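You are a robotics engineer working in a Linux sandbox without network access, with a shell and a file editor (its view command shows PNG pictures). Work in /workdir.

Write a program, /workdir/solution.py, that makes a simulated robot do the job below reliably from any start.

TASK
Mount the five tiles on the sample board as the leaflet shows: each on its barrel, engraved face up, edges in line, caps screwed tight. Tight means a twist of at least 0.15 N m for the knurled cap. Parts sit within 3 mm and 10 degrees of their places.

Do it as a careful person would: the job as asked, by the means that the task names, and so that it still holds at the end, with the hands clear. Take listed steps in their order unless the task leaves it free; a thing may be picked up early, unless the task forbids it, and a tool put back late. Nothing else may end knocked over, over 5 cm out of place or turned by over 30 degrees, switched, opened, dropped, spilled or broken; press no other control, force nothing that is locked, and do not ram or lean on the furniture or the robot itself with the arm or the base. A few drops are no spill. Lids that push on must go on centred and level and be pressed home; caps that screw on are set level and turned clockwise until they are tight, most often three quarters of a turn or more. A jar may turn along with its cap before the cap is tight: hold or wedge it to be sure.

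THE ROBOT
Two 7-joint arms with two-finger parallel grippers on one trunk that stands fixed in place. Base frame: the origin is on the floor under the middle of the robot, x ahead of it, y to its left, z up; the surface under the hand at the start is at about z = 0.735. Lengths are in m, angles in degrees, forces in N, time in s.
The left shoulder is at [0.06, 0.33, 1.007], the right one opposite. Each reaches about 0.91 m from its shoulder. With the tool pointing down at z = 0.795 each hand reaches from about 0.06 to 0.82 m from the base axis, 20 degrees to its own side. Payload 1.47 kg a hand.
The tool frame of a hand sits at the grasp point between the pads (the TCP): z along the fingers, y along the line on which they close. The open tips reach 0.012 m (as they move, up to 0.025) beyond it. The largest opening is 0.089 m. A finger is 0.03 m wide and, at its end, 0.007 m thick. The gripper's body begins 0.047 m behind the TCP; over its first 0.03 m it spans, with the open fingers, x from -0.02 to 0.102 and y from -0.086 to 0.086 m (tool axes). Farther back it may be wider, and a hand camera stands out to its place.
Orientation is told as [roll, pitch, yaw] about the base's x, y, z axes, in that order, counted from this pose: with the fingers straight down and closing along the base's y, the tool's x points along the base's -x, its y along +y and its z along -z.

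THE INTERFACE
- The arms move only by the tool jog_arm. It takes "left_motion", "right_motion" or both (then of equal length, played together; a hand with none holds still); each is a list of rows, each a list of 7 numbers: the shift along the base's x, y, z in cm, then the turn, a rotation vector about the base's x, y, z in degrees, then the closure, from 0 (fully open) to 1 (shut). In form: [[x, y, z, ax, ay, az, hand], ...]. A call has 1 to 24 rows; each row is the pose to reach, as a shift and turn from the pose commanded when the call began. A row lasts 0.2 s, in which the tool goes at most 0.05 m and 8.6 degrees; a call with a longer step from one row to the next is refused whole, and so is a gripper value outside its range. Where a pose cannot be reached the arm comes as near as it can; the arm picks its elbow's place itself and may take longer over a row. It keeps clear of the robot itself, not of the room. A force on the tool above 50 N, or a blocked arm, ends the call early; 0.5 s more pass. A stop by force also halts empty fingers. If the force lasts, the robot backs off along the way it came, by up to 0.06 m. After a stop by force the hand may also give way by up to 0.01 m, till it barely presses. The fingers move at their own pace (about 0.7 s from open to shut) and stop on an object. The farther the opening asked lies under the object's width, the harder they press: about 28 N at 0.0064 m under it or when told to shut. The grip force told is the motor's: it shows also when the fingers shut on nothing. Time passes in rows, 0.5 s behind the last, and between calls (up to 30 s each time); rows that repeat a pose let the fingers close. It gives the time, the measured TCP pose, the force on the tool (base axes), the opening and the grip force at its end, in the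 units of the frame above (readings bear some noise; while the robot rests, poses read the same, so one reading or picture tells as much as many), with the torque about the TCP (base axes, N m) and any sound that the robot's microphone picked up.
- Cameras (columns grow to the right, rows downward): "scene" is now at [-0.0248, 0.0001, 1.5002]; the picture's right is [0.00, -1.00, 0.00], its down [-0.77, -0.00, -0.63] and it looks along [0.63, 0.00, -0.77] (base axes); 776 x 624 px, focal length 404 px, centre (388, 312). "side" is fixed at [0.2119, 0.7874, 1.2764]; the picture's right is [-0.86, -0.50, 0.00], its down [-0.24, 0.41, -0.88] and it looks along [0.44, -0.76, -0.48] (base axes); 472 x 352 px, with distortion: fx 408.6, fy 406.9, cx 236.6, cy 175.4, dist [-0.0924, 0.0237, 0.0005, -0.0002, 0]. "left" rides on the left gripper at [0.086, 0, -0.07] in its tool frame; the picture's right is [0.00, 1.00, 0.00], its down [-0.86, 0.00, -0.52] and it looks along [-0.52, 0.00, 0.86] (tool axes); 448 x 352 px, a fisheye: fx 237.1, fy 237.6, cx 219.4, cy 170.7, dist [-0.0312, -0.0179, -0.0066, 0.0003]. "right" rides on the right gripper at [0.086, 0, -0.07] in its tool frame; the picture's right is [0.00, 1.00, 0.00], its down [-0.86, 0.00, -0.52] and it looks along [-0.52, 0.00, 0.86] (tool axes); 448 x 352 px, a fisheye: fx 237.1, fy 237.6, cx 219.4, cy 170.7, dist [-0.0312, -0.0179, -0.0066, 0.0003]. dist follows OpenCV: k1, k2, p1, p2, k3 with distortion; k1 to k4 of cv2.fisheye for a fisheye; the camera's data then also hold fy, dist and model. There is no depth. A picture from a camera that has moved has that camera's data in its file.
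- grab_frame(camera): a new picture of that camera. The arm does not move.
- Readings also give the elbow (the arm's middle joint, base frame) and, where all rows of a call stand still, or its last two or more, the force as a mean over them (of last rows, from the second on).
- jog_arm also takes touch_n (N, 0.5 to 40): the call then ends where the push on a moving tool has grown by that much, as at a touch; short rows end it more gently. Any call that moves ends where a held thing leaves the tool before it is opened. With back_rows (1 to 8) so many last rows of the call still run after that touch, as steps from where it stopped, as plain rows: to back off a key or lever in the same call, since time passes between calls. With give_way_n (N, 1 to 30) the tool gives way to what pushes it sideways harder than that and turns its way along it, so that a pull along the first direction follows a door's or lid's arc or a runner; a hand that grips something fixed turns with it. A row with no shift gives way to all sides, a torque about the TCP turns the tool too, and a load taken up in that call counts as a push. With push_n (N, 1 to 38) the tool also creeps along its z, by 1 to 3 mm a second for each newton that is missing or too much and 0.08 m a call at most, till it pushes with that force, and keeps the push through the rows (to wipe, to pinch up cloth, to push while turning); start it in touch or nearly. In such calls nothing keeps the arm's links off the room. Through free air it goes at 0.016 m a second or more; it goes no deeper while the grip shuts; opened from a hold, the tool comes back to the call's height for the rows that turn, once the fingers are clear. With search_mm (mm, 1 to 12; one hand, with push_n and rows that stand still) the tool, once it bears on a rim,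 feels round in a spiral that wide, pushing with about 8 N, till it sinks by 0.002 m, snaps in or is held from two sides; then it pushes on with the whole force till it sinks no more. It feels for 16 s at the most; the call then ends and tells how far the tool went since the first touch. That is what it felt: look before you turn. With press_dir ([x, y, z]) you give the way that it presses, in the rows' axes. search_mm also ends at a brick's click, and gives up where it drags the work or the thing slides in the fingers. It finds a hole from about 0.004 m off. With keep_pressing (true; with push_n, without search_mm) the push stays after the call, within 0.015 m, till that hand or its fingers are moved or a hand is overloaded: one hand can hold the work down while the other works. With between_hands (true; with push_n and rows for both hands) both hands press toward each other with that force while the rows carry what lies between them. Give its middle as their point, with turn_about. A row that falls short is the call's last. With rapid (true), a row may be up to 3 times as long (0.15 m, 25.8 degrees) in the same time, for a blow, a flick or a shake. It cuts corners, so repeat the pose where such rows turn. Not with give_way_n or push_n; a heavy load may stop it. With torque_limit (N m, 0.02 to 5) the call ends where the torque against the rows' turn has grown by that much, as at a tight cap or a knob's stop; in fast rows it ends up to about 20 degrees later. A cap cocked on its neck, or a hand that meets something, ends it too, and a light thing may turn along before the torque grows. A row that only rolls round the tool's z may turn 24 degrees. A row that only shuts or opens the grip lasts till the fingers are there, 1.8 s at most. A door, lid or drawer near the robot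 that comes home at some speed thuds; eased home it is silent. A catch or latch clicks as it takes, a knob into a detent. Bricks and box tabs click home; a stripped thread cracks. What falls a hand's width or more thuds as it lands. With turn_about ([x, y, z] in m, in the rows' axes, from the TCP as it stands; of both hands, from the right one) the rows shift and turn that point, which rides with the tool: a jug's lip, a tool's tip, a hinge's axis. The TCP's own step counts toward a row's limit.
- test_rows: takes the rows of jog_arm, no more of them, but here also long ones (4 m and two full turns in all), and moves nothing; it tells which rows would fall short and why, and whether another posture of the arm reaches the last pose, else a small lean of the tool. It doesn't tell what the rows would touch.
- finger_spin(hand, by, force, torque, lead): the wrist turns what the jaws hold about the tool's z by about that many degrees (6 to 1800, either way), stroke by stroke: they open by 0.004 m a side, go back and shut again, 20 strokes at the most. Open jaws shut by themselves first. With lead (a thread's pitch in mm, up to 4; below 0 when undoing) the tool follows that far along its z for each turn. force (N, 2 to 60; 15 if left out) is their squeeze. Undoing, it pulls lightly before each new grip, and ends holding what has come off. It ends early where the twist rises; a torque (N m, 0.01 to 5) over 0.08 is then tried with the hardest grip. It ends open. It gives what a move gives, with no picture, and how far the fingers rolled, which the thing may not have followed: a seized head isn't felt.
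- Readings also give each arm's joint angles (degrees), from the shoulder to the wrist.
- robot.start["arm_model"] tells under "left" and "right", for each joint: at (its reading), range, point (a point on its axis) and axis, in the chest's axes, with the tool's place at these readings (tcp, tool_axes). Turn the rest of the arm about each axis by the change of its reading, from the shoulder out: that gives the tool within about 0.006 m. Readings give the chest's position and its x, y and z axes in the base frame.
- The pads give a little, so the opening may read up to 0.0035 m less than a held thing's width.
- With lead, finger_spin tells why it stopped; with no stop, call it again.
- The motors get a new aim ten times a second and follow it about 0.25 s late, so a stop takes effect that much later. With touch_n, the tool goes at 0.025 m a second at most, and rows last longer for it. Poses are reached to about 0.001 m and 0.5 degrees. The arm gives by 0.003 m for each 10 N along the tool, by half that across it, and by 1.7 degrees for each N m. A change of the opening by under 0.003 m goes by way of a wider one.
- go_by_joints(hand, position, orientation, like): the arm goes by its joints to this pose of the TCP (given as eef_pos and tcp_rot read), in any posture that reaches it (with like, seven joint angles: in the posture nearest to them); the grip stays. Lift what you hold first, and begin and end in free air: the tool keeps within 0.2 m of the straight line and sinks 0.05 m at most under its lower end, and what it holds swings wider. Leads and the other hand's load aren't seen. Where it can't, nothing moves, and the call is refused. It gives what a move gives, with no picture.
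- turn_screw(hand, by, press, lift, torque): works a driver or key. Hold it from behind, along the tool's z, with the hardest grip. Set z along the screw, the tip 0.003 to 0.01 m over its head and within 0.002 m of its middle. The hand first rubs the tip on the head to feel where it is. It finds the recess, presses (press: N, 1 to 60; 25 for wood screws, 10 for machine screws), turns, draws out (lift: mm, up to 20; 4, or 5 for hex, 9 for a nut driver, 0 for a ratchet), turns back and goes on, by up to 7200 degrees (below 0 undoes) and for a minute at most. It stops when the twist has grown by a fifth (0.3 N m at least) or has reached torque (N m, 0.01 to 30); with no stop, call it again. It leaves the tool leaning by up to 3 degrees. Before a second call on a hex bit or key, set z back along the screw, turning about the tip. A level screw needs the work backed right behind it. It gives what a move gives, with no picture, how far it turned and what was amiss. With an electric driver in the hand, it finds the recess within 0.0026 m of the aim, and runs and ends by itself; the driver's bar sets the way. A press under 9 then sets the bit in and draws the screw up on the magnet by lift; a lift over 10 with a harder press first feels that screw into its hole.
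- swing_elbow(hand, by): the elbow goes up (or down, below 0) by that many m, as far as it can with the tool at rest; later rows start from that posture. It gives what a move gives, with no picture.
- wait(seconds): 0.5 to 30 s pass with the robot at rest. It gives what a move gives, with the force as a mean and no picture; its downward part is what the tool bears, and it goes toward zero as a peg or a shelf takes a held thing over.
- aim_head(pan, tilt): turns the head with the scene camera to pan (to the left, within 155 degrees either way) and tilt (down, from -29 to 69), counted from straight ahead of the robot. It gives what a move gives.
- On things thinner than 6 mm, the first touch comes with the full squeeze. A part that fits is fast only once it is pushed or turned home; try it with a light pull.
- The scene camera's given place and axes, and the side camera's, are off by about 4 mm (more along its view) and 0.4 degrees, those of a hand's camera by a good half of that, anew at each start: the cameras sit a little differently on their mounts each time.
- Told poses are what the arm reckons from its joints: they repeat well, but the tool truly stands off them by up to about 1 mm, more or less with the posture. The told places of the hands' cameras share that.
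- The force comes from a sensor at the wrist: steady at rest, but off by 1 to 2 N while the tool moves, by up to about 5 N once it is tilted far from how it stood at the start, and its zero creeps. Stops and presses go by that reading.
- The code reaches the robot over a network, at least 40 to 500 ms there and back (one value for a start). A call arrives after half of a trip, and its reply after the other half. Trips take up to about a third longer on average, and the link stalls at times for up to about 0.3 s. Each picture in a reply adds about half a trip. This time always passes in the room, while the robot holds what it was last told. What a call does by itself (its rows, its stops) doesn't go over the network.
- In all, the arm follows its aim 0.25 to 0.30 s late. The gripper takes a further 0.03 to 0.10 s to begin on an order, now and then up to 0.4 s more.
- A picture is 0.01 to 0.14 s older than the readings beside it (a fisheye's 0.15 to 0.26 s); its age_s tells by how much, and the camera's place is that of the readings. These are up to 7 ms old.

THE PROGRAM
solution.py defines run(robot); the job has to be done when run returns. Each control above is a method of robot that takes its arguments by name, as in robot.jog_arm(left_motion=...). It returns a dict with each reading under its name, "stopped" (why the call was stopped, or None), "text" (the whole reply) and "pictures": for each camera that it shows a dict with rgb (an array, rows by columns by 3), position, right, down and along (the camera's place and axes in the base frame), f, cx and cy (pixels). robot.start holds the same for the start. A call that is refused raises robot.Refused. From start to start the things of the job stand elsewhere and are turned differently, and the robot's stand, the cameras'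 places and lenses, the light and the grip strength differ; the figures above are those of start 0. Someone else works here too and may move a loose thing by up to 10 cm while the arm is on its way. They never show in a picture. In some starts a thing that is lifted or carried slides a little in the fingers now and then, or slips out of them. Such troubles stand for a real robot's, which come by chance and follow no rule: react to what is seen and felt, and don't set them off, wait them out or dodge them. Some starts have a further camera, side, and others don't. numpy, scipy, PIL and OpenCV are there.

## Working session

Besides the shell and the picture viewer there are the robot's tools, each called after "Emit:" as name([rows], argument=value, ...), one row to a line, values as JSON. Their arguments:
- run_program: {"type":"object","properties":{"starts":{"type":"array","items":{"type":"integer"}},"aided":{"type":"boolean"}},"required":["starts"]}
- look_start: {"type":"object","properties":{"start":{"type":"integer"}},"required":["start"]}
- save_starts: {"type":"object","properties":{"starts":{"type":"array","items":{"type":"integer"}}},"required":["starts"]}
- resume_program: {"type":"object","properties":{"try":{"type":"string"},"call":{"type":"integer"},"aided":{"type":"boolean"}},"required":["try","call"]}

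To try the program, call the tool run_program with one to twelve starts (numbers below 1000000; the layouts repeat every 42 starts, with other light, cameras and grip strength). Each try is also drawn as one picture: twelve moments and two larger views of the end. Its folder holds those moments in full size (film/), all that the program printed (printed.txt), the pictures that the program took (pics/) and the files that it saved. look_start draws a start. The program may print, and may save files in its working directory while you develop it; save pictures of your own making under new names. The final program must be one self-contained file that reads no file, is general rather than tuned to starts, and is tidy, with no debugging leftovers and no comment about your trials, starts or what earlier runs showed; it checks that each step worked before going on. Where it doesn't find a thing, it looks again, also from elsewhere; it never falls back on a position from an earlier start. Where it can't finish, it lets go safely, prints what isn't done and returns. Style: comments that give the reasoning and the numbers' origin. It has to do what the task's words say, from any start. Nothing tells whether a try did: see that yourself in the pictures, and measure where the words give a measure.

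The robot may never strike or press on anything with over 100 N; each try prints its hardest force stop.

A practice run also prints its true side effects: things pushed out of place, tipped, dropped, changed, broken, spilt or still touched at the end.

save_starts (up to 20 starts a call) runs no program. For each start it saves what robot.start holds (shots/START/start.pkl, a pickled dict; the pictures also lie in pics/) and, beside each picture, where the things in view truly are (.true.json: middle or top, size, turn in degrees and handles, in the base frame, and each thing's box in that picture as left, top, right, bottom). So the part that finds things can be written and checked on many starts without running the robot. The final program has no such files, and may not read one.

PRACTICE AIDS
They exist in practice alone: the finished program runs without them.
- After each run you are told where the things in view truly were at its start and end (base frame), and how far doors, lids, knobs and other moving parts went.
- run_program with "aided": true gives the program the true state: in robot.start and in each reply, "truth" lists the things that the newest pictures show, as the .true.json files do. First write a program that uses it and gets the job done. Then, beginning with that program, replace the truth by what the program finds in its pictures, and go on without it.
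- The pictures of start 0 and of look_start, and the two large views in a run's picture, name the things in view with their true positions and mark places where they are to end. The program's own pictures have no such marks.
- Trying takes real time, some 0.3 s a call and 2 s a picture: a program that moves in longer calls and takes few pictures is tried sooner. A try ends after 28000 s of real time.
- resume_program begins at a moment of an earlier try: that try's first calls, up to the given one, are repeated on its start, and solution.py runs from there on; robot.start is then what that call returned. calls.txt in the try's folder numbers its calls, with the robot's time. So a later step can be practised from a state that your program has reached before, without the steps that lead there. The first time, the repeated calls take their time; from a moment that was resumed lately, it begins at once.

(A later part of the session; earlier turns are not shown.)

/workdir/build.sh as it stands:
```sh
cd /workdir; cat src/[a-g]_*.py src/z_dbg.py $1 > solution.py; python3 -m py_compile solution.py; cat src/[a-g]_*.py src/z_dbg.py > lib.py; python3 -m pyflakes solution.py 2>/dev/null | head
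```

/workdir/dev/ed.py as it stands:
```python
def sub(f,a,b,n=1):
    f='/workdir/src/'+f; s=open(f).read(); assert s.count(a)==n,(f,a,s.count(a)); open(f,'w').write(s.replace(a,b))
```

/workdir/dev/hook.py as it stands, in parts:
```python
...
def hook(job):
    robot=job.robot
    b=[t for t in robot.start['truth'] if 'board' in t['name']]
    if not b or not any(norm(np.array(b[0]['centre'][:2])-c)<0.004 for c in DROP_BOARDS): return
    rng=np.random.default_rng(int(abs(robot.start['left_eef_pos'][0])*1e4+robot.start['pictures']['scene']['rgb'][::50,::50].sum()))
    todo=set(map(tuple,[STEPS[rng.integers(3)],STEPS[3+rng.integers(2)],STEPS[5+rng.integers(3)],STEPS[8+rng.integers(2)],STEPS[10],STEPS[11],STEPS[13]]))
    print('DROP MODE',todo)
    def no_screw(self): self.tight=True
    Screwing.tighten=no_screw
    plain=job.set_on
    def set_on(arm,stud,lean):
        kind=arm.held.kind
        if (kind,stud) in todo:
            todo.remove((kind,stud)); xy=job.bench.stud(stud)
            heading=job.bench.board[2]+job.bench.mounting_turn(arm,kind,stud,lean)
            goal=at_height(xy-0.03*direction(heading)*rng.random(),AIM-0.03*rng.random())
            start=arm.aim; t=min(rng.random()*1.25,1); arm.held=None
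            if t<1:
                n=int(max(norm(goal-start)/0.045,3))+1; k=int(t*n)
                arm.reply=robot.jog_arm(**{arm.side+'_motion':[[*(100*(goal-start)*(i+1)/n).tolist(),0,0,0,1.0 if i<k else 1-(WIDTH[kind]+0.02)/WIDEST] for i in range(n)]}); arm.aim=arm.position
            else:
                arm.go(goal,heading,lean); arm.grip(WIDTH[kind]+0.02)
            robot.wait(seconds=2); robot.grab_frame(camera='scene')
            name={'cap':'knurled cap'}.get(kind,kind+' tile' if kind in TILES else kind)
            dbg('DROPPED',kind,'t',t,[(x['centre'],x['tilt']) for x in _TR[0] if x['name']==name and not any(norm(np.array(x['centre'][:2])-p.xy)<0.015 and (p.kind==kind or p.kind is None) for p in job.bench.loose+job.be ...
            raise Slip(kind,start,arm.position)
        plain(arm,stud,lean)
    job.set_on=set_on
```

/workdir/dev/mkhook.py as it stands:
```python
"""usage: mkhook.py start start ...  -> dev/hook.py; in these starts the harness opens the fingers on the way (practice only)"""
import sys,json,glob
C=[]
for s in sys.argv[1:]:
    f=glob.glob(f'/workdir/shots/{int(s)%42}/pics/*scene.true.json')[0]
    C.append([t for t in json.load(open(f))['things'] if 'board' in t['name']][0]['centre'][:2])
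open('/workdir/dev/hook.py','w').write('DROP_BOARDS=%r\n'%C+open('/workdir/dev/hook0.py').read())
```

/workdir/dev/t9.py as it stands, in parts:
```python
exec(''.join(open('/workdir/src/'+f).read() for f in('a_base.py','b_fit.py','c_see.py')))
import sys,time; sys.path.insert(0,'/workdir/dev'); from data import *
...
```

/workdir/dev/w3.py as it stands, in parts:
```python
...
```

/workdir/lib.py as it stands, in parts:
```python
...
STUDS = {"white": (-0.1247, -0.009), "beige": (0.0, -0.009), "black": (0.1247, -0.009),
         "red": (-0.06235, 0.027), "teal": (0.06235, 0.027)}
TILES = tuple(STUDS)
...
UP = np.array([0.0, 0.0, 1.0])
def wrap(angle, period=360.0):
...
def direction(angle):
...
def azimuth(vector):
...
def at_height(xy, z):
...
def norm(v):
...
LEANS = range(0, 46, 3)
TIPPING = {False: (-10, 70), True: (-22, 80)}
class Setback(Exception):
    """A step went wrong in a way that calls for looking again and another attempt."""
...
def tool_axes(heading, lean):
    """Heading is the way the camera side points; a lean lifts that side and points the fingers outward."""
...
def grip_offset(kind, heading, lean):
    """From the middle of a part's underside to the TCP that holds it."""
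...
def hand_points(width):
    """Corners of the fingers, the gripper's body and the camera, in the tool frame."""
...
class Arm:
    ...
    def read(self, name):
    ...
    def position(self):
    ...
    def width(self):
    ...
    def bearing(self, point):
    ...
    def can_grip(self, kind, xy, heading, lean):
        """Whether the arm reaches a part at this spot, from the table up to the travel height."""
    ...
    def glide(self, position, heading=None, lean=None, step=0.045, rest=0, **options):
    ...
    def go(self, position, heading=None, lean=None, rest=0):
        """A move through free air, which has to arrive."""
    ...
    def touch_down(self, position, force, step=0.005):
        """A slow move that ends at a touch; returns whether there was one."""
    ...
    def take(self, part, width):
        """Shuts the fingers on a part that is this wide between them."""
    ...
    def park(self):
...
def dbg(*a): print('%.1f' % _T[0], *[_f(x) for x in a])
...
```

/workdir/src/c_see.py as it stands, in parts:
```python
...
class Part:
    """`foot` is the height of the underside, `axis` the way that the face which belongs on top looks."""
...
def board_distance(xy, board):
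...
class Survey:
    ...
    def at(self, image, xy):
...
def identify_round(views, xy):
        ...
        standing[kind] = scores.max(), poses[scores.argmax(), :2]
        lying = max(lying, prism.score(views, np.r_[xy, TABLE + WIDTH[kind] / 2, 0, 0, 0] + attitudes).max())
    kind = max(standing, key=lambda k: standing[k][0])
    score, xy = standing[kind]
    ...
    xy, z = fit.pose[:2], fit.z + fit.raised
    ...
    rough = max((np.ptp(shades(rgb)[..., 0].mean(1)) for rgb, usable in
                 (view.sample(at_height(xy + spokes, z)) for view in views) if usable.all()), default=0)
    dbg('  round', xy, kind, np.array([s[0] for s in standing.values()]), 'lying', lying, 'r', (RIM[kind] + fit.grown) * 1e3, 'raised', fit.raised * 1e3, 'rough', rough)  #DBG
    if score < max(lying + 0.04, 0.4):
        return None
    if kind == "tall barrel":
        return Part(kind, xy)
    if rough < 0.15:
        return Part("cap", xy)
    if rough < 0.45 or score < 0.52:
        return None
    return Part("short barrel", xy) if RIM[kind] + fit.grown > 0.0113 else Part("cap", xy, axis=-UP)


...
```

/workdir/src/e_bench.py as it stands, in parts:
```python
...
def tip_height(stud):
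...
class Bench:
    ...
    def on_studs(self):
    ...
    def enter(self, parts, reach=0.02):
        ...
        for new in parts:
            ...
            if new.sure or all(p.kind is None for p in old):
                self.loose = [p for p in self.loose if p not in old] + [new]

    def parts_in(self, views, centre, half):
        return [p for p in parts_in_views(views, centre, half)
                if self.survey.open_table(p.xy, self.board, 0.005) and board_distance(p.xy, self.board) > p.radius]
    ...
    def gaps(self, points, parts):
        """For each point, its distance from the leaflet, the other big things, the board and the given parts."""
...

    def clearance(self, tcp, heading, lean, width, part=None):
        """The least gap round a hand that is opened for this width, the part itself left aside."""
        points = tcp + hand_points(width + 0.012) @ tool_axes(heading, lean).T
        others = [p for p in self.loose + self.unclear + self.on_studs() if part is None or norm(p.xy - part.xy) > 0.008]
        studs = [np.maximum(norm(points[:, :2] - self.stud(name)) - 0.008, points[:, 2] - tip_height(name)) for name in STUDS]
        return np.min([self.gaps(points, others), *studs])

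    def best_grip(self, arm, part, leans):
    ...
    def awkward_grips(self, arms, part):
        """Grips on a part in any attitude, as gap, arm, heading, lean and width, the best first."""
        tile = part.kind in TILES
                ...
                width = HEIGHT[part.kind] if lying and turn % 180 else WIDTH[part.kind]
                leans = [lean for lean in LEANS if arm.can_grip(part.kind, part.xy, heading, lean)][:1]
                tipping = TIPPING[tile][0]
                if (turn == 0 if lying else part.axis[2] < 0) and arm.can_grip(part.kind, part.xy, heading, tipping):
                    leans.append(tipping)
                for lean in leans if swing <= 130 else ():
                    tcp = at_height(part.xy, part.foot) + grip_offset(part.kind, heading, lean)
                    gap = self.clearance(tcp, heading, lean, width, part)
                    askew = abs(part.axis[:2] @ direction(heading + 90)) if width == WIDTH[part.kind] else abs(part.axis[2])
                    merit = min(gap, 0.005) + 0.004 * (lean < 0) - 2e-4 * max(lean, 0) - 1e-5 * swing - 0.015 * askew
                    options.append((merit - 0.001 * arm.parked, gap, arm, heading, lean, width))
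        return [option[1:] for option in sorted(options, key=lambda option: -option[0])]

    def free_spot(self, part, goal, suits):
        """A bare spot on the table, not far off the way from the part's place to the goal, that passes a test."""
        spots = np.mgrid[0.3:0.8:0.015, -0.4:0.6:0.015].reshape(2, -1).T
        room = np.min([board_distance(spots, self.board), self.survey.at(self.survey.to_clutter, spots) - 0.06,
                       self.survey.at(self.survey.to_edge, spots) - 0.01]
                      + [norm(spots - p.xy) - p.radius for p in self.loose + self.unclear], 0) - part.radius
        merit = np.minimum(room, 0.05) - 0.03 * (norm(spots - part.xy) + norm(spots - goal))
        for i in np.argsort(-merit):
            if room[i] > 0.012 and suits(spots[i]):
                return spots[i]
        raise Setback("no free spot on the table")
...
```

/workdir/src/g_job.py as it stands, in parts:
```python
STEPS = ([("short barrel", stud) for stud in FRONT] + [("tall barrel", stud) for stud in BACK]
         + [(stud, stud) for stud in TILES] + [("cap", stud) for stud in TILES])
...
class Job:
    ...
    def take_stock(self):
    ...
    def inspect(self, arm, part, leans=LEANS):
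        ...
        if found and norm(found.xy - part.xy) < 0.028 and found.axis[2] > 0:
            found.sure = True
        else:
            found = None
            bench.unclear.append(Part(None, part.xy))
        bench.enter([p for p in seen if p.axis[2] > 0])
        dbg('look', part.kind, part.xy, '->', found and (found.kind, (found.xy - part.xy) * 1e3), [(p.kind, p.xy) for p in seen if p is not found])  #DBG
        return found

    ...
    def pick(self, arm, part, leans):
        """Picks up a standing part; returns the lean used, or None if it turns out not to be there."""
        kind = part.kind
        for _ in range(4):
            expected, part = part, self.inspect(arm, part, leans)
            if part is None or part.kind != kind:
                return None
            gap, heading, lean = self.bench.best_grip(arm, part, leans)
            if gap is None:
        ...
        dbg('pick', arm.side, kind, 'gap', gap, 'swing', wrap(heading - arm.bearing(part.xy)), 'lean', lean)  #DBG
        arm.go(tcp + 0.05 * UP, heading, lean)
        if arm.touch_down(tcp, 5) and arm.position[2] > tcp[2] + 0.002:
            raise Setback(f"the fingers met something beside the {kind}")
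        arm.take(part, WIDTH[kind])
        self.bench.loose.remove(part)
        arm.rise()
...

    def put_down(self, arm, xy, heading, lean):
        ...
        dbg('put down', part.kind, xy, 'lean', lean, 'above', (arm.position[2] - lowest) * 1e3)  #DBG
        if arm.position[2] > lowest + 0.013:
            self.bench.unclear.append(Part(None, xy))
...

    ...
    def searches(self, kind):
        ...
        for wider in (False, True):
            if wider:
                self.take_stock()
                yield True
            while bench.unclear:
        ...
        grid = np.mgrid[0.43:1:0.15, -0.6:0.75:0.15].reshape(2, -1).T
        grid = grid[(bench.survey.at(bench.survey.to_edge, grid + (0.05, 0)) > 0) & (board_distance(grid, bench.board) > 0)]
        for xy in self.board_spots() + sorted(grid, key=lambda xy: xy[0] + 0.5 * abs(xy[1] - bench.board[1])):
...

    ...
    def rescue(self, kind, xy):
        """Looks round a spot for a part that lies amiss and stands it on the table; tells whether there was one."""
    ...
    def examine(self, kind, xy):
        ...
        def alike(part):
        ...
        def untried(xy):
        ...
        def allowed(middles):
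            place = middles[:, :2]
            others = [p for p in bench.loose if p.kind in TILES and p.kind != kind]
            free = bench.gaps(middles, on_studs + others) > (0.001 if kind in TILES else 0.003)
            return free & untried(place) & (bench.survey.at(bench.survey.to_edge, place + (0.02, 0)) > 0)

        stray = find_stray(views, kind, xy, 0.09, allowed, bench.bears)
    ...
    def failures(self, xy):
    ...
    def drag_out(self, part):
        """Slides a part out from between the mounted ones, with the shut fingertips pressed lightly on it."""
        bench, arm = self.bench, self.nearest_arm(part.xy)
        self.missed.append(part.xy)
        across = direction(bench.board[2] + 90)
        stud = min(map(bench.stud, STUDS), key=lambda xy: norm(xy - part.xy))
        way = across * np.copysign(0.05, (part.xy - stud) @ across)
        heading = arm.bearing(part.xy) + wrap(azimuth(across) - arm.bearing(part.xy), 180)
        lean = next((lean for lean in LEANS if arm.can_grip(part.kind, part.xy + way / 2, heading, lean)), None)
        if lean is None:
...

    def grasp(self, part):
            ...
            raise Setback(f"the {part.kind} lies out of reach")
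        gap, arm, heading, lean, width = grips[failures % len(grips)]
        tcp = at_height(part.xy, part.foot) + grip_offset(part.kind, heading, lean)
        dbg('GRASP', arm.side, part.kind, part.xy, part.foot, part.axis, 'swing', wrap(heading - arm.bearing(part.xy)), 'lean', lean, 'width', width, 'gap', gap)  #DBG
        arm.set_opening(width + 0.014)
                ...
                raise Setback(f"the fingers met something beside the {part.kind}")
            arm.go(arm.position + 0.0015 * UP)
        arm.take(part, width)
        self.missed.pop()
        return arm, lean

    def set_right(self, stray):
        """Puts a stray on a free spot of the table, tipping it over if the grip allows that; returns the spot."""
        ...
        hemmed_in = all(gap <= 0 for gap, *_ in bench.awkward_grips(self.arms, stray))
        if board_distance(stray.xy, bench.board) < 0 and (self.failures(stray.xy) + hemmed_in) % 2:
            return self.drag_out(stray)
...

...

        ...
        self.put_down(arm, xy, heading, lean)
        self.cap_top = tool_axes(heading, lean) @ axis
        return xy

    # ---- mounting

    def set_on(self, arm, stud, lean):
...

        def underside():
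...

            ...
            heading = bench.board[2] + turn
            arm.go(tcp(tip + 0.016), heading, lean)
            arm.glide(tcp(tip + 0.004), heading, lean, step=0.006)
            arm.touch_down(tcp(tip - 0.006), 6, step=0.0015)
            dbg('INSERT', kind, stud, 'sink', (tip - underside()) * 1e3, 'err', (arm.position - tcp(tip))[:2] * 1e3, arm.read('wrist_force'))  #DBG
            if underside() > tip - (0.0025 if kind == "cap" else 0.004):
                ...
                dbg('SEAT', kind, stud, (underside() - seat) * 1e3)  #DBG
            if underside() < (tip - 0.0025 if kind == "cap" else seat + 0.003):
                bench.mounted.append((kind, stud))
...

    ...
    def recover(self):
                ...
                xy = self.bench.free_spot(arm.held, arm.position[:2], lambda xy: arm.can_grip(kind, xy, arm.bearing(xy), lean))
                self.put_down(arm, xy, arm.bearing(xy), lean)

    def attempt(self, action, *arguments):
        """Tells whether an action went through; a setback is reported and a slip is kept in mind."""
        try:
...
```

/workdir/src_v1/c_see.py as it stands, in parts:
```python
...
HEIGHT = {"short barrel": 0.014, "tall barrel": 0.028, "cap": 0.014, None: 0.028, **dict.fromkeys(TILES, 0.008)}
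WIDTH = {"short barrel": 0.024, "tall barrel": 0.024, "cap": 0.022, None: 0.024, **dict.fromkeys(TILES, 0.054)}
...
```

View /workdir/v/m.png

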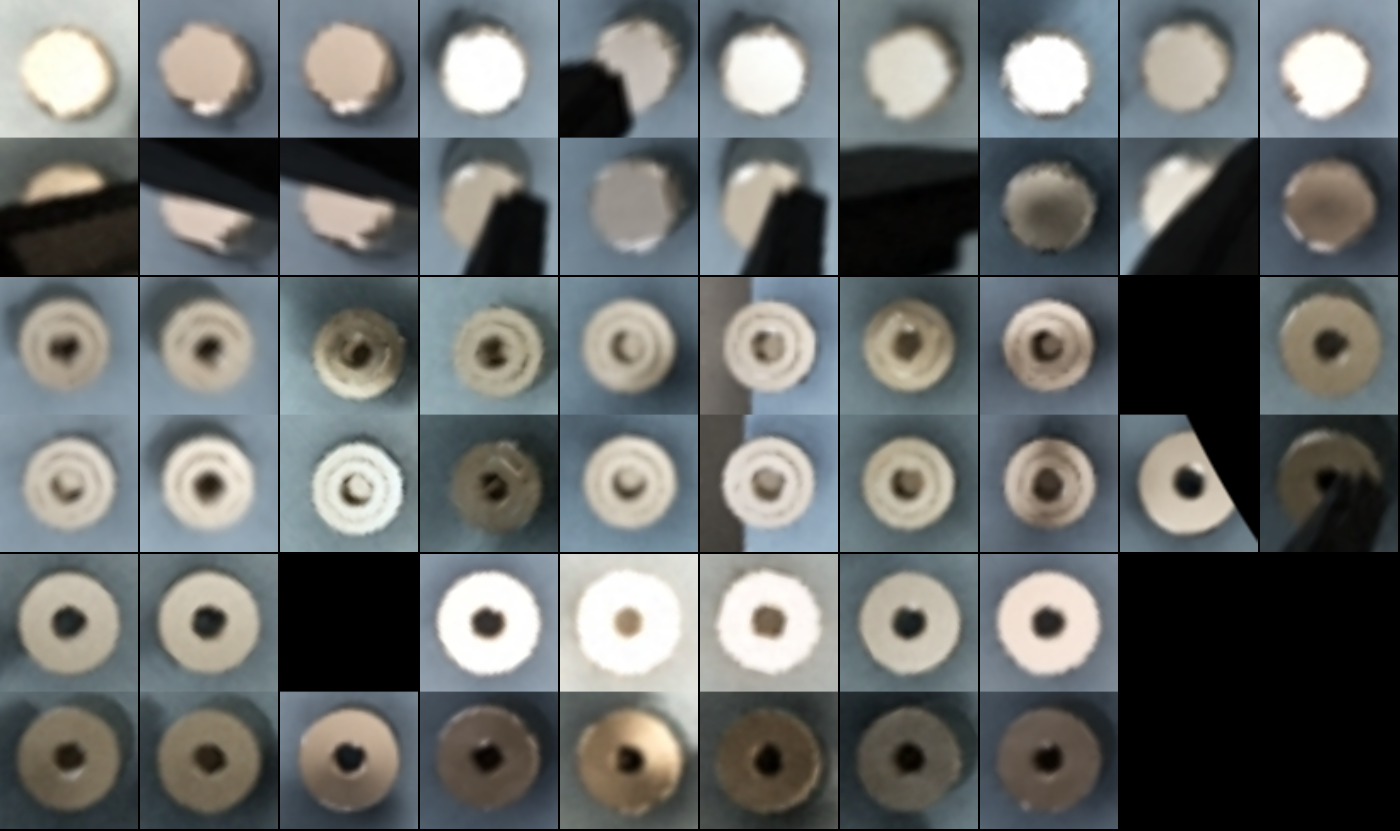

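```bash
cd /workdir/dev; python3 - <<'E'
from ed import sub
sub('c_see.py','''if usable.all()), default=0)''','''if usable.all()), default=None)''')
sub('c_see.py','''    if score < max(lying + 0.04, 0.4):
        return None
    if kind == "tall barrel":
        return Part(kind, xy)
    if rough < 0.15:
        return Part("cap", xy)
    if rough < 0.45 or score < 0.52:
        return None
''','''    if score < max(lying + 0.04, 0.35) or rough is None:
        return None
    plain = score > max(lying + 0.1, 0.5)
    if kind != "tall barrel" and rough < (0.6 if plain else 0.15):
        return Part("cap", xy)
    if not plain:
        return None
    if kind == "tall barrel":
        return Part(kind, xy)
''')
# bench
sub('e_bench.py','''    def clearance(self, tcp, heading, lean, width, part=None):
        """The least gap round a hand that is opened for this width, the part itself left aside."""
        points = tcp + hand_points(width + 0.012) @ tool_axes(heading, lean).T
        others = [p for p in self.loose + self.unclear + self.on_studs() if part is None or norm(p.xy - part.xy) > 0.008]
        studs = [np.maximum(norm(points[:, :2] - self.stud(name)) - 0.008, points[:, 2] - tip_height(name)) for name in STUDS]
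        return np.min([self.gaps(points, others), *studs])
''','''    def room(self, points, part=None):
        """For each point, its distance from all that is known to be there, one part left aside."""
        others = [p for p in self.loose + self.unclear + self.on_studs() if part is None or norm(p.xy - part.xy) > 0.008]
        studs = [np.maximum(norm(points[:, :2] - self.stud(name)) - 0.008, points[:, 2] - tip_height(name)) for name in STUDS]
        return np.min([self.gaps(points, others), *studs], 0)

    def clearance(self, tcp, heading, lean, width, part=None):
        """The least gap round a hand that is opened for this width."""
        return self.room(tcp + hand_points(width + 0.012) @ tool_axes(heading, lean).T, part).min()

    def way_out(self, part):
        """The shift of 5 cm that leads a part through the most room and does not end at the table's edge."""
        def merit(way):
            path = at_height(part.xy + np.linspace(way / 5, way, 5), part.foot + 0.003)
            return self.room(path, part).clip(max=0.04).sum() - (self.survey.at(self.survey.to_edge, part.xy + way) < 0.04)

        return max(0.05 * direction(np.arange(0, 360, 15)), key=merit)
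''')
sub('e_bench.py','''as gap, arm, heading, lean and width, the best first."""''','''as gap, arm, TCP, heading, lean and width, the best first."""''')
sub('e_bench.py','''                leans = [lean for lean in LEANS if arm.can_grip(part.kind, part.xy, heading, lean)][:1]
                tipping = TIPPING[tile][0]
                if (turn == 0 if lying else part.axis[2] < 0) and arm.can_grip(part.kind, part.xy, heading, tipping):
                    leans.append(tipping)
                for lean in leans if swing <= 130 else ():
                    tcp = at_height(part.xy, part.foot) + grip_offset(part.kind, heading, lean)
                    gap = self.clearance(tcp, heading, lean, width, part)
                    askew = abs(part.axis[:2] @ direction(heading + 90)) if width == WIDTH[part.kind] else abs(part.axis[2])
                    merit = min(gap, 0.005) + 0.004 * (lean < 0) - 2e-4 * max(lean, 0) - 1e-5 * swing - 0.015 * askew
                    options.append((merit - 0.001 * arm.parked, gap, arm, heading, lean, width))
''','''                askew = abs(part.axis[:2] @ direction(heading + 90)) if width == WIDTH[part.kind] else abs(part.axis[2])
                leans = [lean for lean in LEANS if arm.can_grip(part.kind, part.xy, heading, lean)][:1]
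                tipping = TIPPING[tile][0]
                if (turn == 0 if lying else part.axis[2] < 0) and arm.can_grip(part.kind, part.xy, heading, tipping):
                    leans.append(tipping)
                for lean in leans if swing <= 130 else ():
                    shifted = []
                    for shift in (0,) if lean else (0, -0.01, 0.01):
                        tcp = at_height(part.xy + shift * direction(heading), part.foot) + grip_offset(part.kind, heading, lean)
                        gap = self.clearance(tcp, heading, lean, width, part)
                        merit = (min(gap, 0.005) + 0.004 * (lean < 0 < gap) - 2e-4 * max(lean, 0) - 0.015 * askew
                                 - 0.2 * abs(shift) - 1e-5 * swing - 0.001 * arm.parked)
                        shifted.append((merit, gap, arm, tcp, heading, lean, width))
                    options.append(max(shifted, key=lambda option: option[0]))
''')
# job
sub('g_job.py','''            found = None
            bench.unclear.append(Part(None, part.xy))
''','''            found = None
            bench.unclear.append(Part(None, part.xy))
            self.missed.append(part.xy)
''')
sub('g_job.py','''        kind = part.kind
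        for _ in range(4):
            expected''','''        kind = part.kind
        for _ in range(4):
            if self.failures(part.xy) >= 2:
                self.rescue(kind, self.set_right(part))
                return None
            expected''')
sub('g_job.py','''        arm.go(tcp + 0.05 * UP, heading, lean)
        if arm.touch_down(tcp, 5) and arm.position[2] > tcp[2] + 0.002:
            raise Setback(f"the fingers met something beside the {kind}")
        arm.take(part, WIDTH[kind])
''','''        if gap < 0.001:
            self.rescue(kind, self.set_right(part))
            return None
        arm.go(tcp + 0.05 * UP, heading, lean)
        self.missed.append(part.xy)
        if arm.touch_down(tcp, 5) and arm.position[2] > tcp[2] + 0.002:
            raise Setback(f"the fingers met something beside the {kind}")
        arm.take(part, WIDTH[kind])
        self.missed = [xy for xy in self.missed if norm(xy - part.xy) > 0.012]
''')
sub('g_job.py','''        if arm.position[2] > lowest + 0.013:''','''        if arm.position[2] > lowest + max(HEIGHT[part.kind] - 0.002, 0.013):''')
sub('g_job.py','''            if wider:
                self.take_stock()''','''            if wider:
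                bench.loose = []
                self.take_stock()''')
sub('g_job.py','''        grid = grid[(bench.survey.at(bench.survey.to_edge, grid + (0.05, 0)) > 0) & (board_distance(grid, bench.board) > 0)]''',
'''        grid = grid[(bench.survey.at(bench.survey.to_edge, grid) > -0.05) & (board_distance(grid, bench.board) > 0)]''')
sub('g_job.py','''            others = [p for p in bench.loose if p.kind in TILES and p.kind != kind]
            free = bench.gaps(middles, on_studs + others) > (0.001 if kind in TILES else 0.003)
            return free & untried(place) & (bench.survey.at(bench.survey.to_edge, place + (0.02, 0)) > 0)
''','''            free = bench.gaps(middles, on_studs) > (0.001 if kind in TILES else 0.003)
            for tile in bench.loose:
                if tile.kind in TILES and tile.kind != kind and alike(tile):
                    free &= norm(place - tile.xy) > 0.015
            return free & untried(place) & (bench.survey.at(bench.survey.to_edge, place) > -0.025)
''')
sub('g_job.py','''        across = direction(bench.board[2] + 90)
        stud = min(map(bench.stud, STUDS), key=lambda xy: norm(xy - part.xy))
        way = across * np.copysign(0.05, (part.xy - stud) @ across)
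        heading = arm.bearing(part.xy) + wrap(azimuth(across) - arm.bearing(part.xy), 180)
''','''        way = bench.way_out(part)
        heading = arm.bearing(part.xy) + wrap(azimuth(way) - arm.bearing(part.xy), 180)
''')
sub('g_job.py','''        """Slides a part out from between the mounted ones, with''','''        """Slides a part out from between its neighbours, with''')
sub('g_job.py','''        gap, arm, heading, lean, width = grips[failures % len(grips)]
        tcp = at_height(part.xy, part.foot) + grip_offset(part.kind, heading, lean)
''','''        gap, arm, tcp, heading, lean, width = grips[failures // 2 % len(grips)]
''')
sub('g_job.py','''        arm.take(part, width)
        self.missed.pop()
''','''        arm.take(part, width)
        self.missed = [xy for xy in self.missed if norm(xy - part.xy) > 0.012]
''')
sub('g_job.py','''        if board_distance(stray.xy, bench.board) < 0 and (self.failures(stray.xy) + hemmed_in) % 2:''','''        if (self.failures(stray.xy) + hemmed_in) % 2:''')
sub('g_job.py','''        self.cap_top = tool_axes(heading, lean) @ axis
''','''        self.cap_top = tool_axes(heading, lean) @ axis
        if lean == tipping[1]:
            arm.park()
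''')
sub('g_job.py','''            arm.go(tcp(tip + 0.016), heading, lean)
            arm.glide(tcp(tip + 0.004), heading, lean, step=0.006)
            arm.touch_down(tcp(tip - 0.006), 6, step=0.0015)
''','''            arm.go(tcp(tip + max(HEIGHT[kind], 0.016)), heading, lean)
            if not arm.touch_down(tcp(tip + 0.004), 6):
                arm.touch_down(tcp(tip - 0.006), 6, step=0.0015)
''')
sub('g_job.py','''            if underside() < (tip - 0.0025 if kind == "cap" else seat + 0.003):''','''            if underside() < tip - (0.0025 if kind == "cap" else 0.008):''')
sub('g_job.py','''                self.put_down(arm, xy, arm.bearing(xy), lean)

    def attempt''','''                self.put_down(arm, xy, arm.bearing(xy), lean)
            arm.park()

    def attempt''')
E
cd ..; sh build.sh; python3 dev/w3.py; sed -n '/def pick/,/def put_down/p' src/g_job.py
```

```text
0.5852221 [array([ 0.22426462,  0.31740904, -0.00455904], dtype=float32), array([ 0.31672168,  0.3515799 , -0.0021528 ], dtype=float32)]
0.57237124 [array([ 0.47460938,  0.00894022, -0.01227307], dtype=float32), array([ 0.56368375,  0.24115133, -0.00702155], dtype=float32)]
0.5848613 [array([ 0.27308416,  0.09251356, -0.00414777], dtype=float32), array([ 0.40163517,  0.35862505, -0.00222015], dtype=float32)]
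0.0   round [0.3822 0.4597] cap [0.2587 0.2134 0.3927] lying 0.272 r 10.116 raised -0.170 rough 0.009
<lib.Part object at 0x7f74454ffa10>
0.0   round [0.3822 0.4597] cap [0.2579 0.2117 0.3936] lying 0.282 r 10.115 raised -0.189 rough 0.009
[('cap', array([0.38221693, 0.45969236]))]
    def pick(self, arm, part, leans):
        """Picks up a standing part; returns the lean used, or None if it turns out not to be there."""
        kind = part.kind
        for _ in range(4):
            if self.failures(part.xy) >= 2:
                self.rescue(kind, self.set_right(part))
                return None
            expected, part = part, self.inspect(arm, part, leans)
            if part is None or part.kind != kind:
                return None
            gap, heading, lean = self.bench.best_grip(arm, part, leans)
            if gap is None:
                return None
            if norm(part.xy - expected.xy) < 0.015 and abs(wrap(heading - arm.heading)) < 45 and abs(lean - arm.lean) < 7:
                break
        tcp = at_height(part.xy, TABLE) + grip_offset(kind, heading, lean)
        dbg('pick', arm.side, kind, 'gap', gap, 'swing', wrap(heading - arm.bearing(part.xy)), 'lean', lean)  #DBG
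        if gap < 0.001:
            self.rescue(kind, self.set_right(part))
            return None
        arm.go(tcp + 0.05 * UP, heading, lean)
        self.missed.append(part.xy)
        if arm.touch_down(tcp, 5) and arm.position[2] > tcp[2] + 0.002:
            raise Setback(f"the fingers met something beside the {kind}")
        arm.take(part, WIDTH[kind])
        self.missed = [xy for xy in self.missed if norm(xy - part.xy) > 0.012]
        self.bench.loose.remove(part)
        arm.rise()
        return lean

    def put_down(self, arm, xy, heading, lean):
```

```bash
cd /workdir/dev; python3 - <<'E'
from ed import sub
sub('g_job.py','''            arm.go(arm.position + 0.0015 * UP)
        arm.take(part, width)
''','''            arm.go(arm.position + 0.0015 * UP)
        self.missed.append(part.xy)
        arm.take(part, width)
''')
sub('e_bench.py','''                self.loose = [p for p in self.loose if p not in old] + [new]
''','''                self.loose = [p for p in self.loose if p not in old] + [new]
            if new.sure:
                self.unclear = [p for p in self.unclear if norm(p.xy - new.xy) > reach]
''')
sub('g_job.py','''            found.sure = True
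        else:''','''            found.sure = True
        else:''')
s=open('/workdir/dev/hook0.py').read()
if 'BOARD SHIFT' not in s:
    s=s.replace('''        kind=arm.held.kind
''','''        kind=arm.held.kind
        if (kind,stud) in shift:
            shift.clear(); d=np.r_[0.04*direction(rng.random()*360),rng.normal()*4]; job.bench.board=job.bench.board+d; dbg('BOARD SHIFT',d)
''').replace('''    print('DROP MODE',todo)''','''    print('DROP MODE',todo); shift={STEPS[rng.integers(15)]}''')
    open('/workdir/dev/hook0.py','w').write(s)
E
cd ..; python3 dev/mkhook.py 129 131 133 137 128 126 132 138 140 141; sh build.sh dev/hook.py
```

```text
(no output)
```

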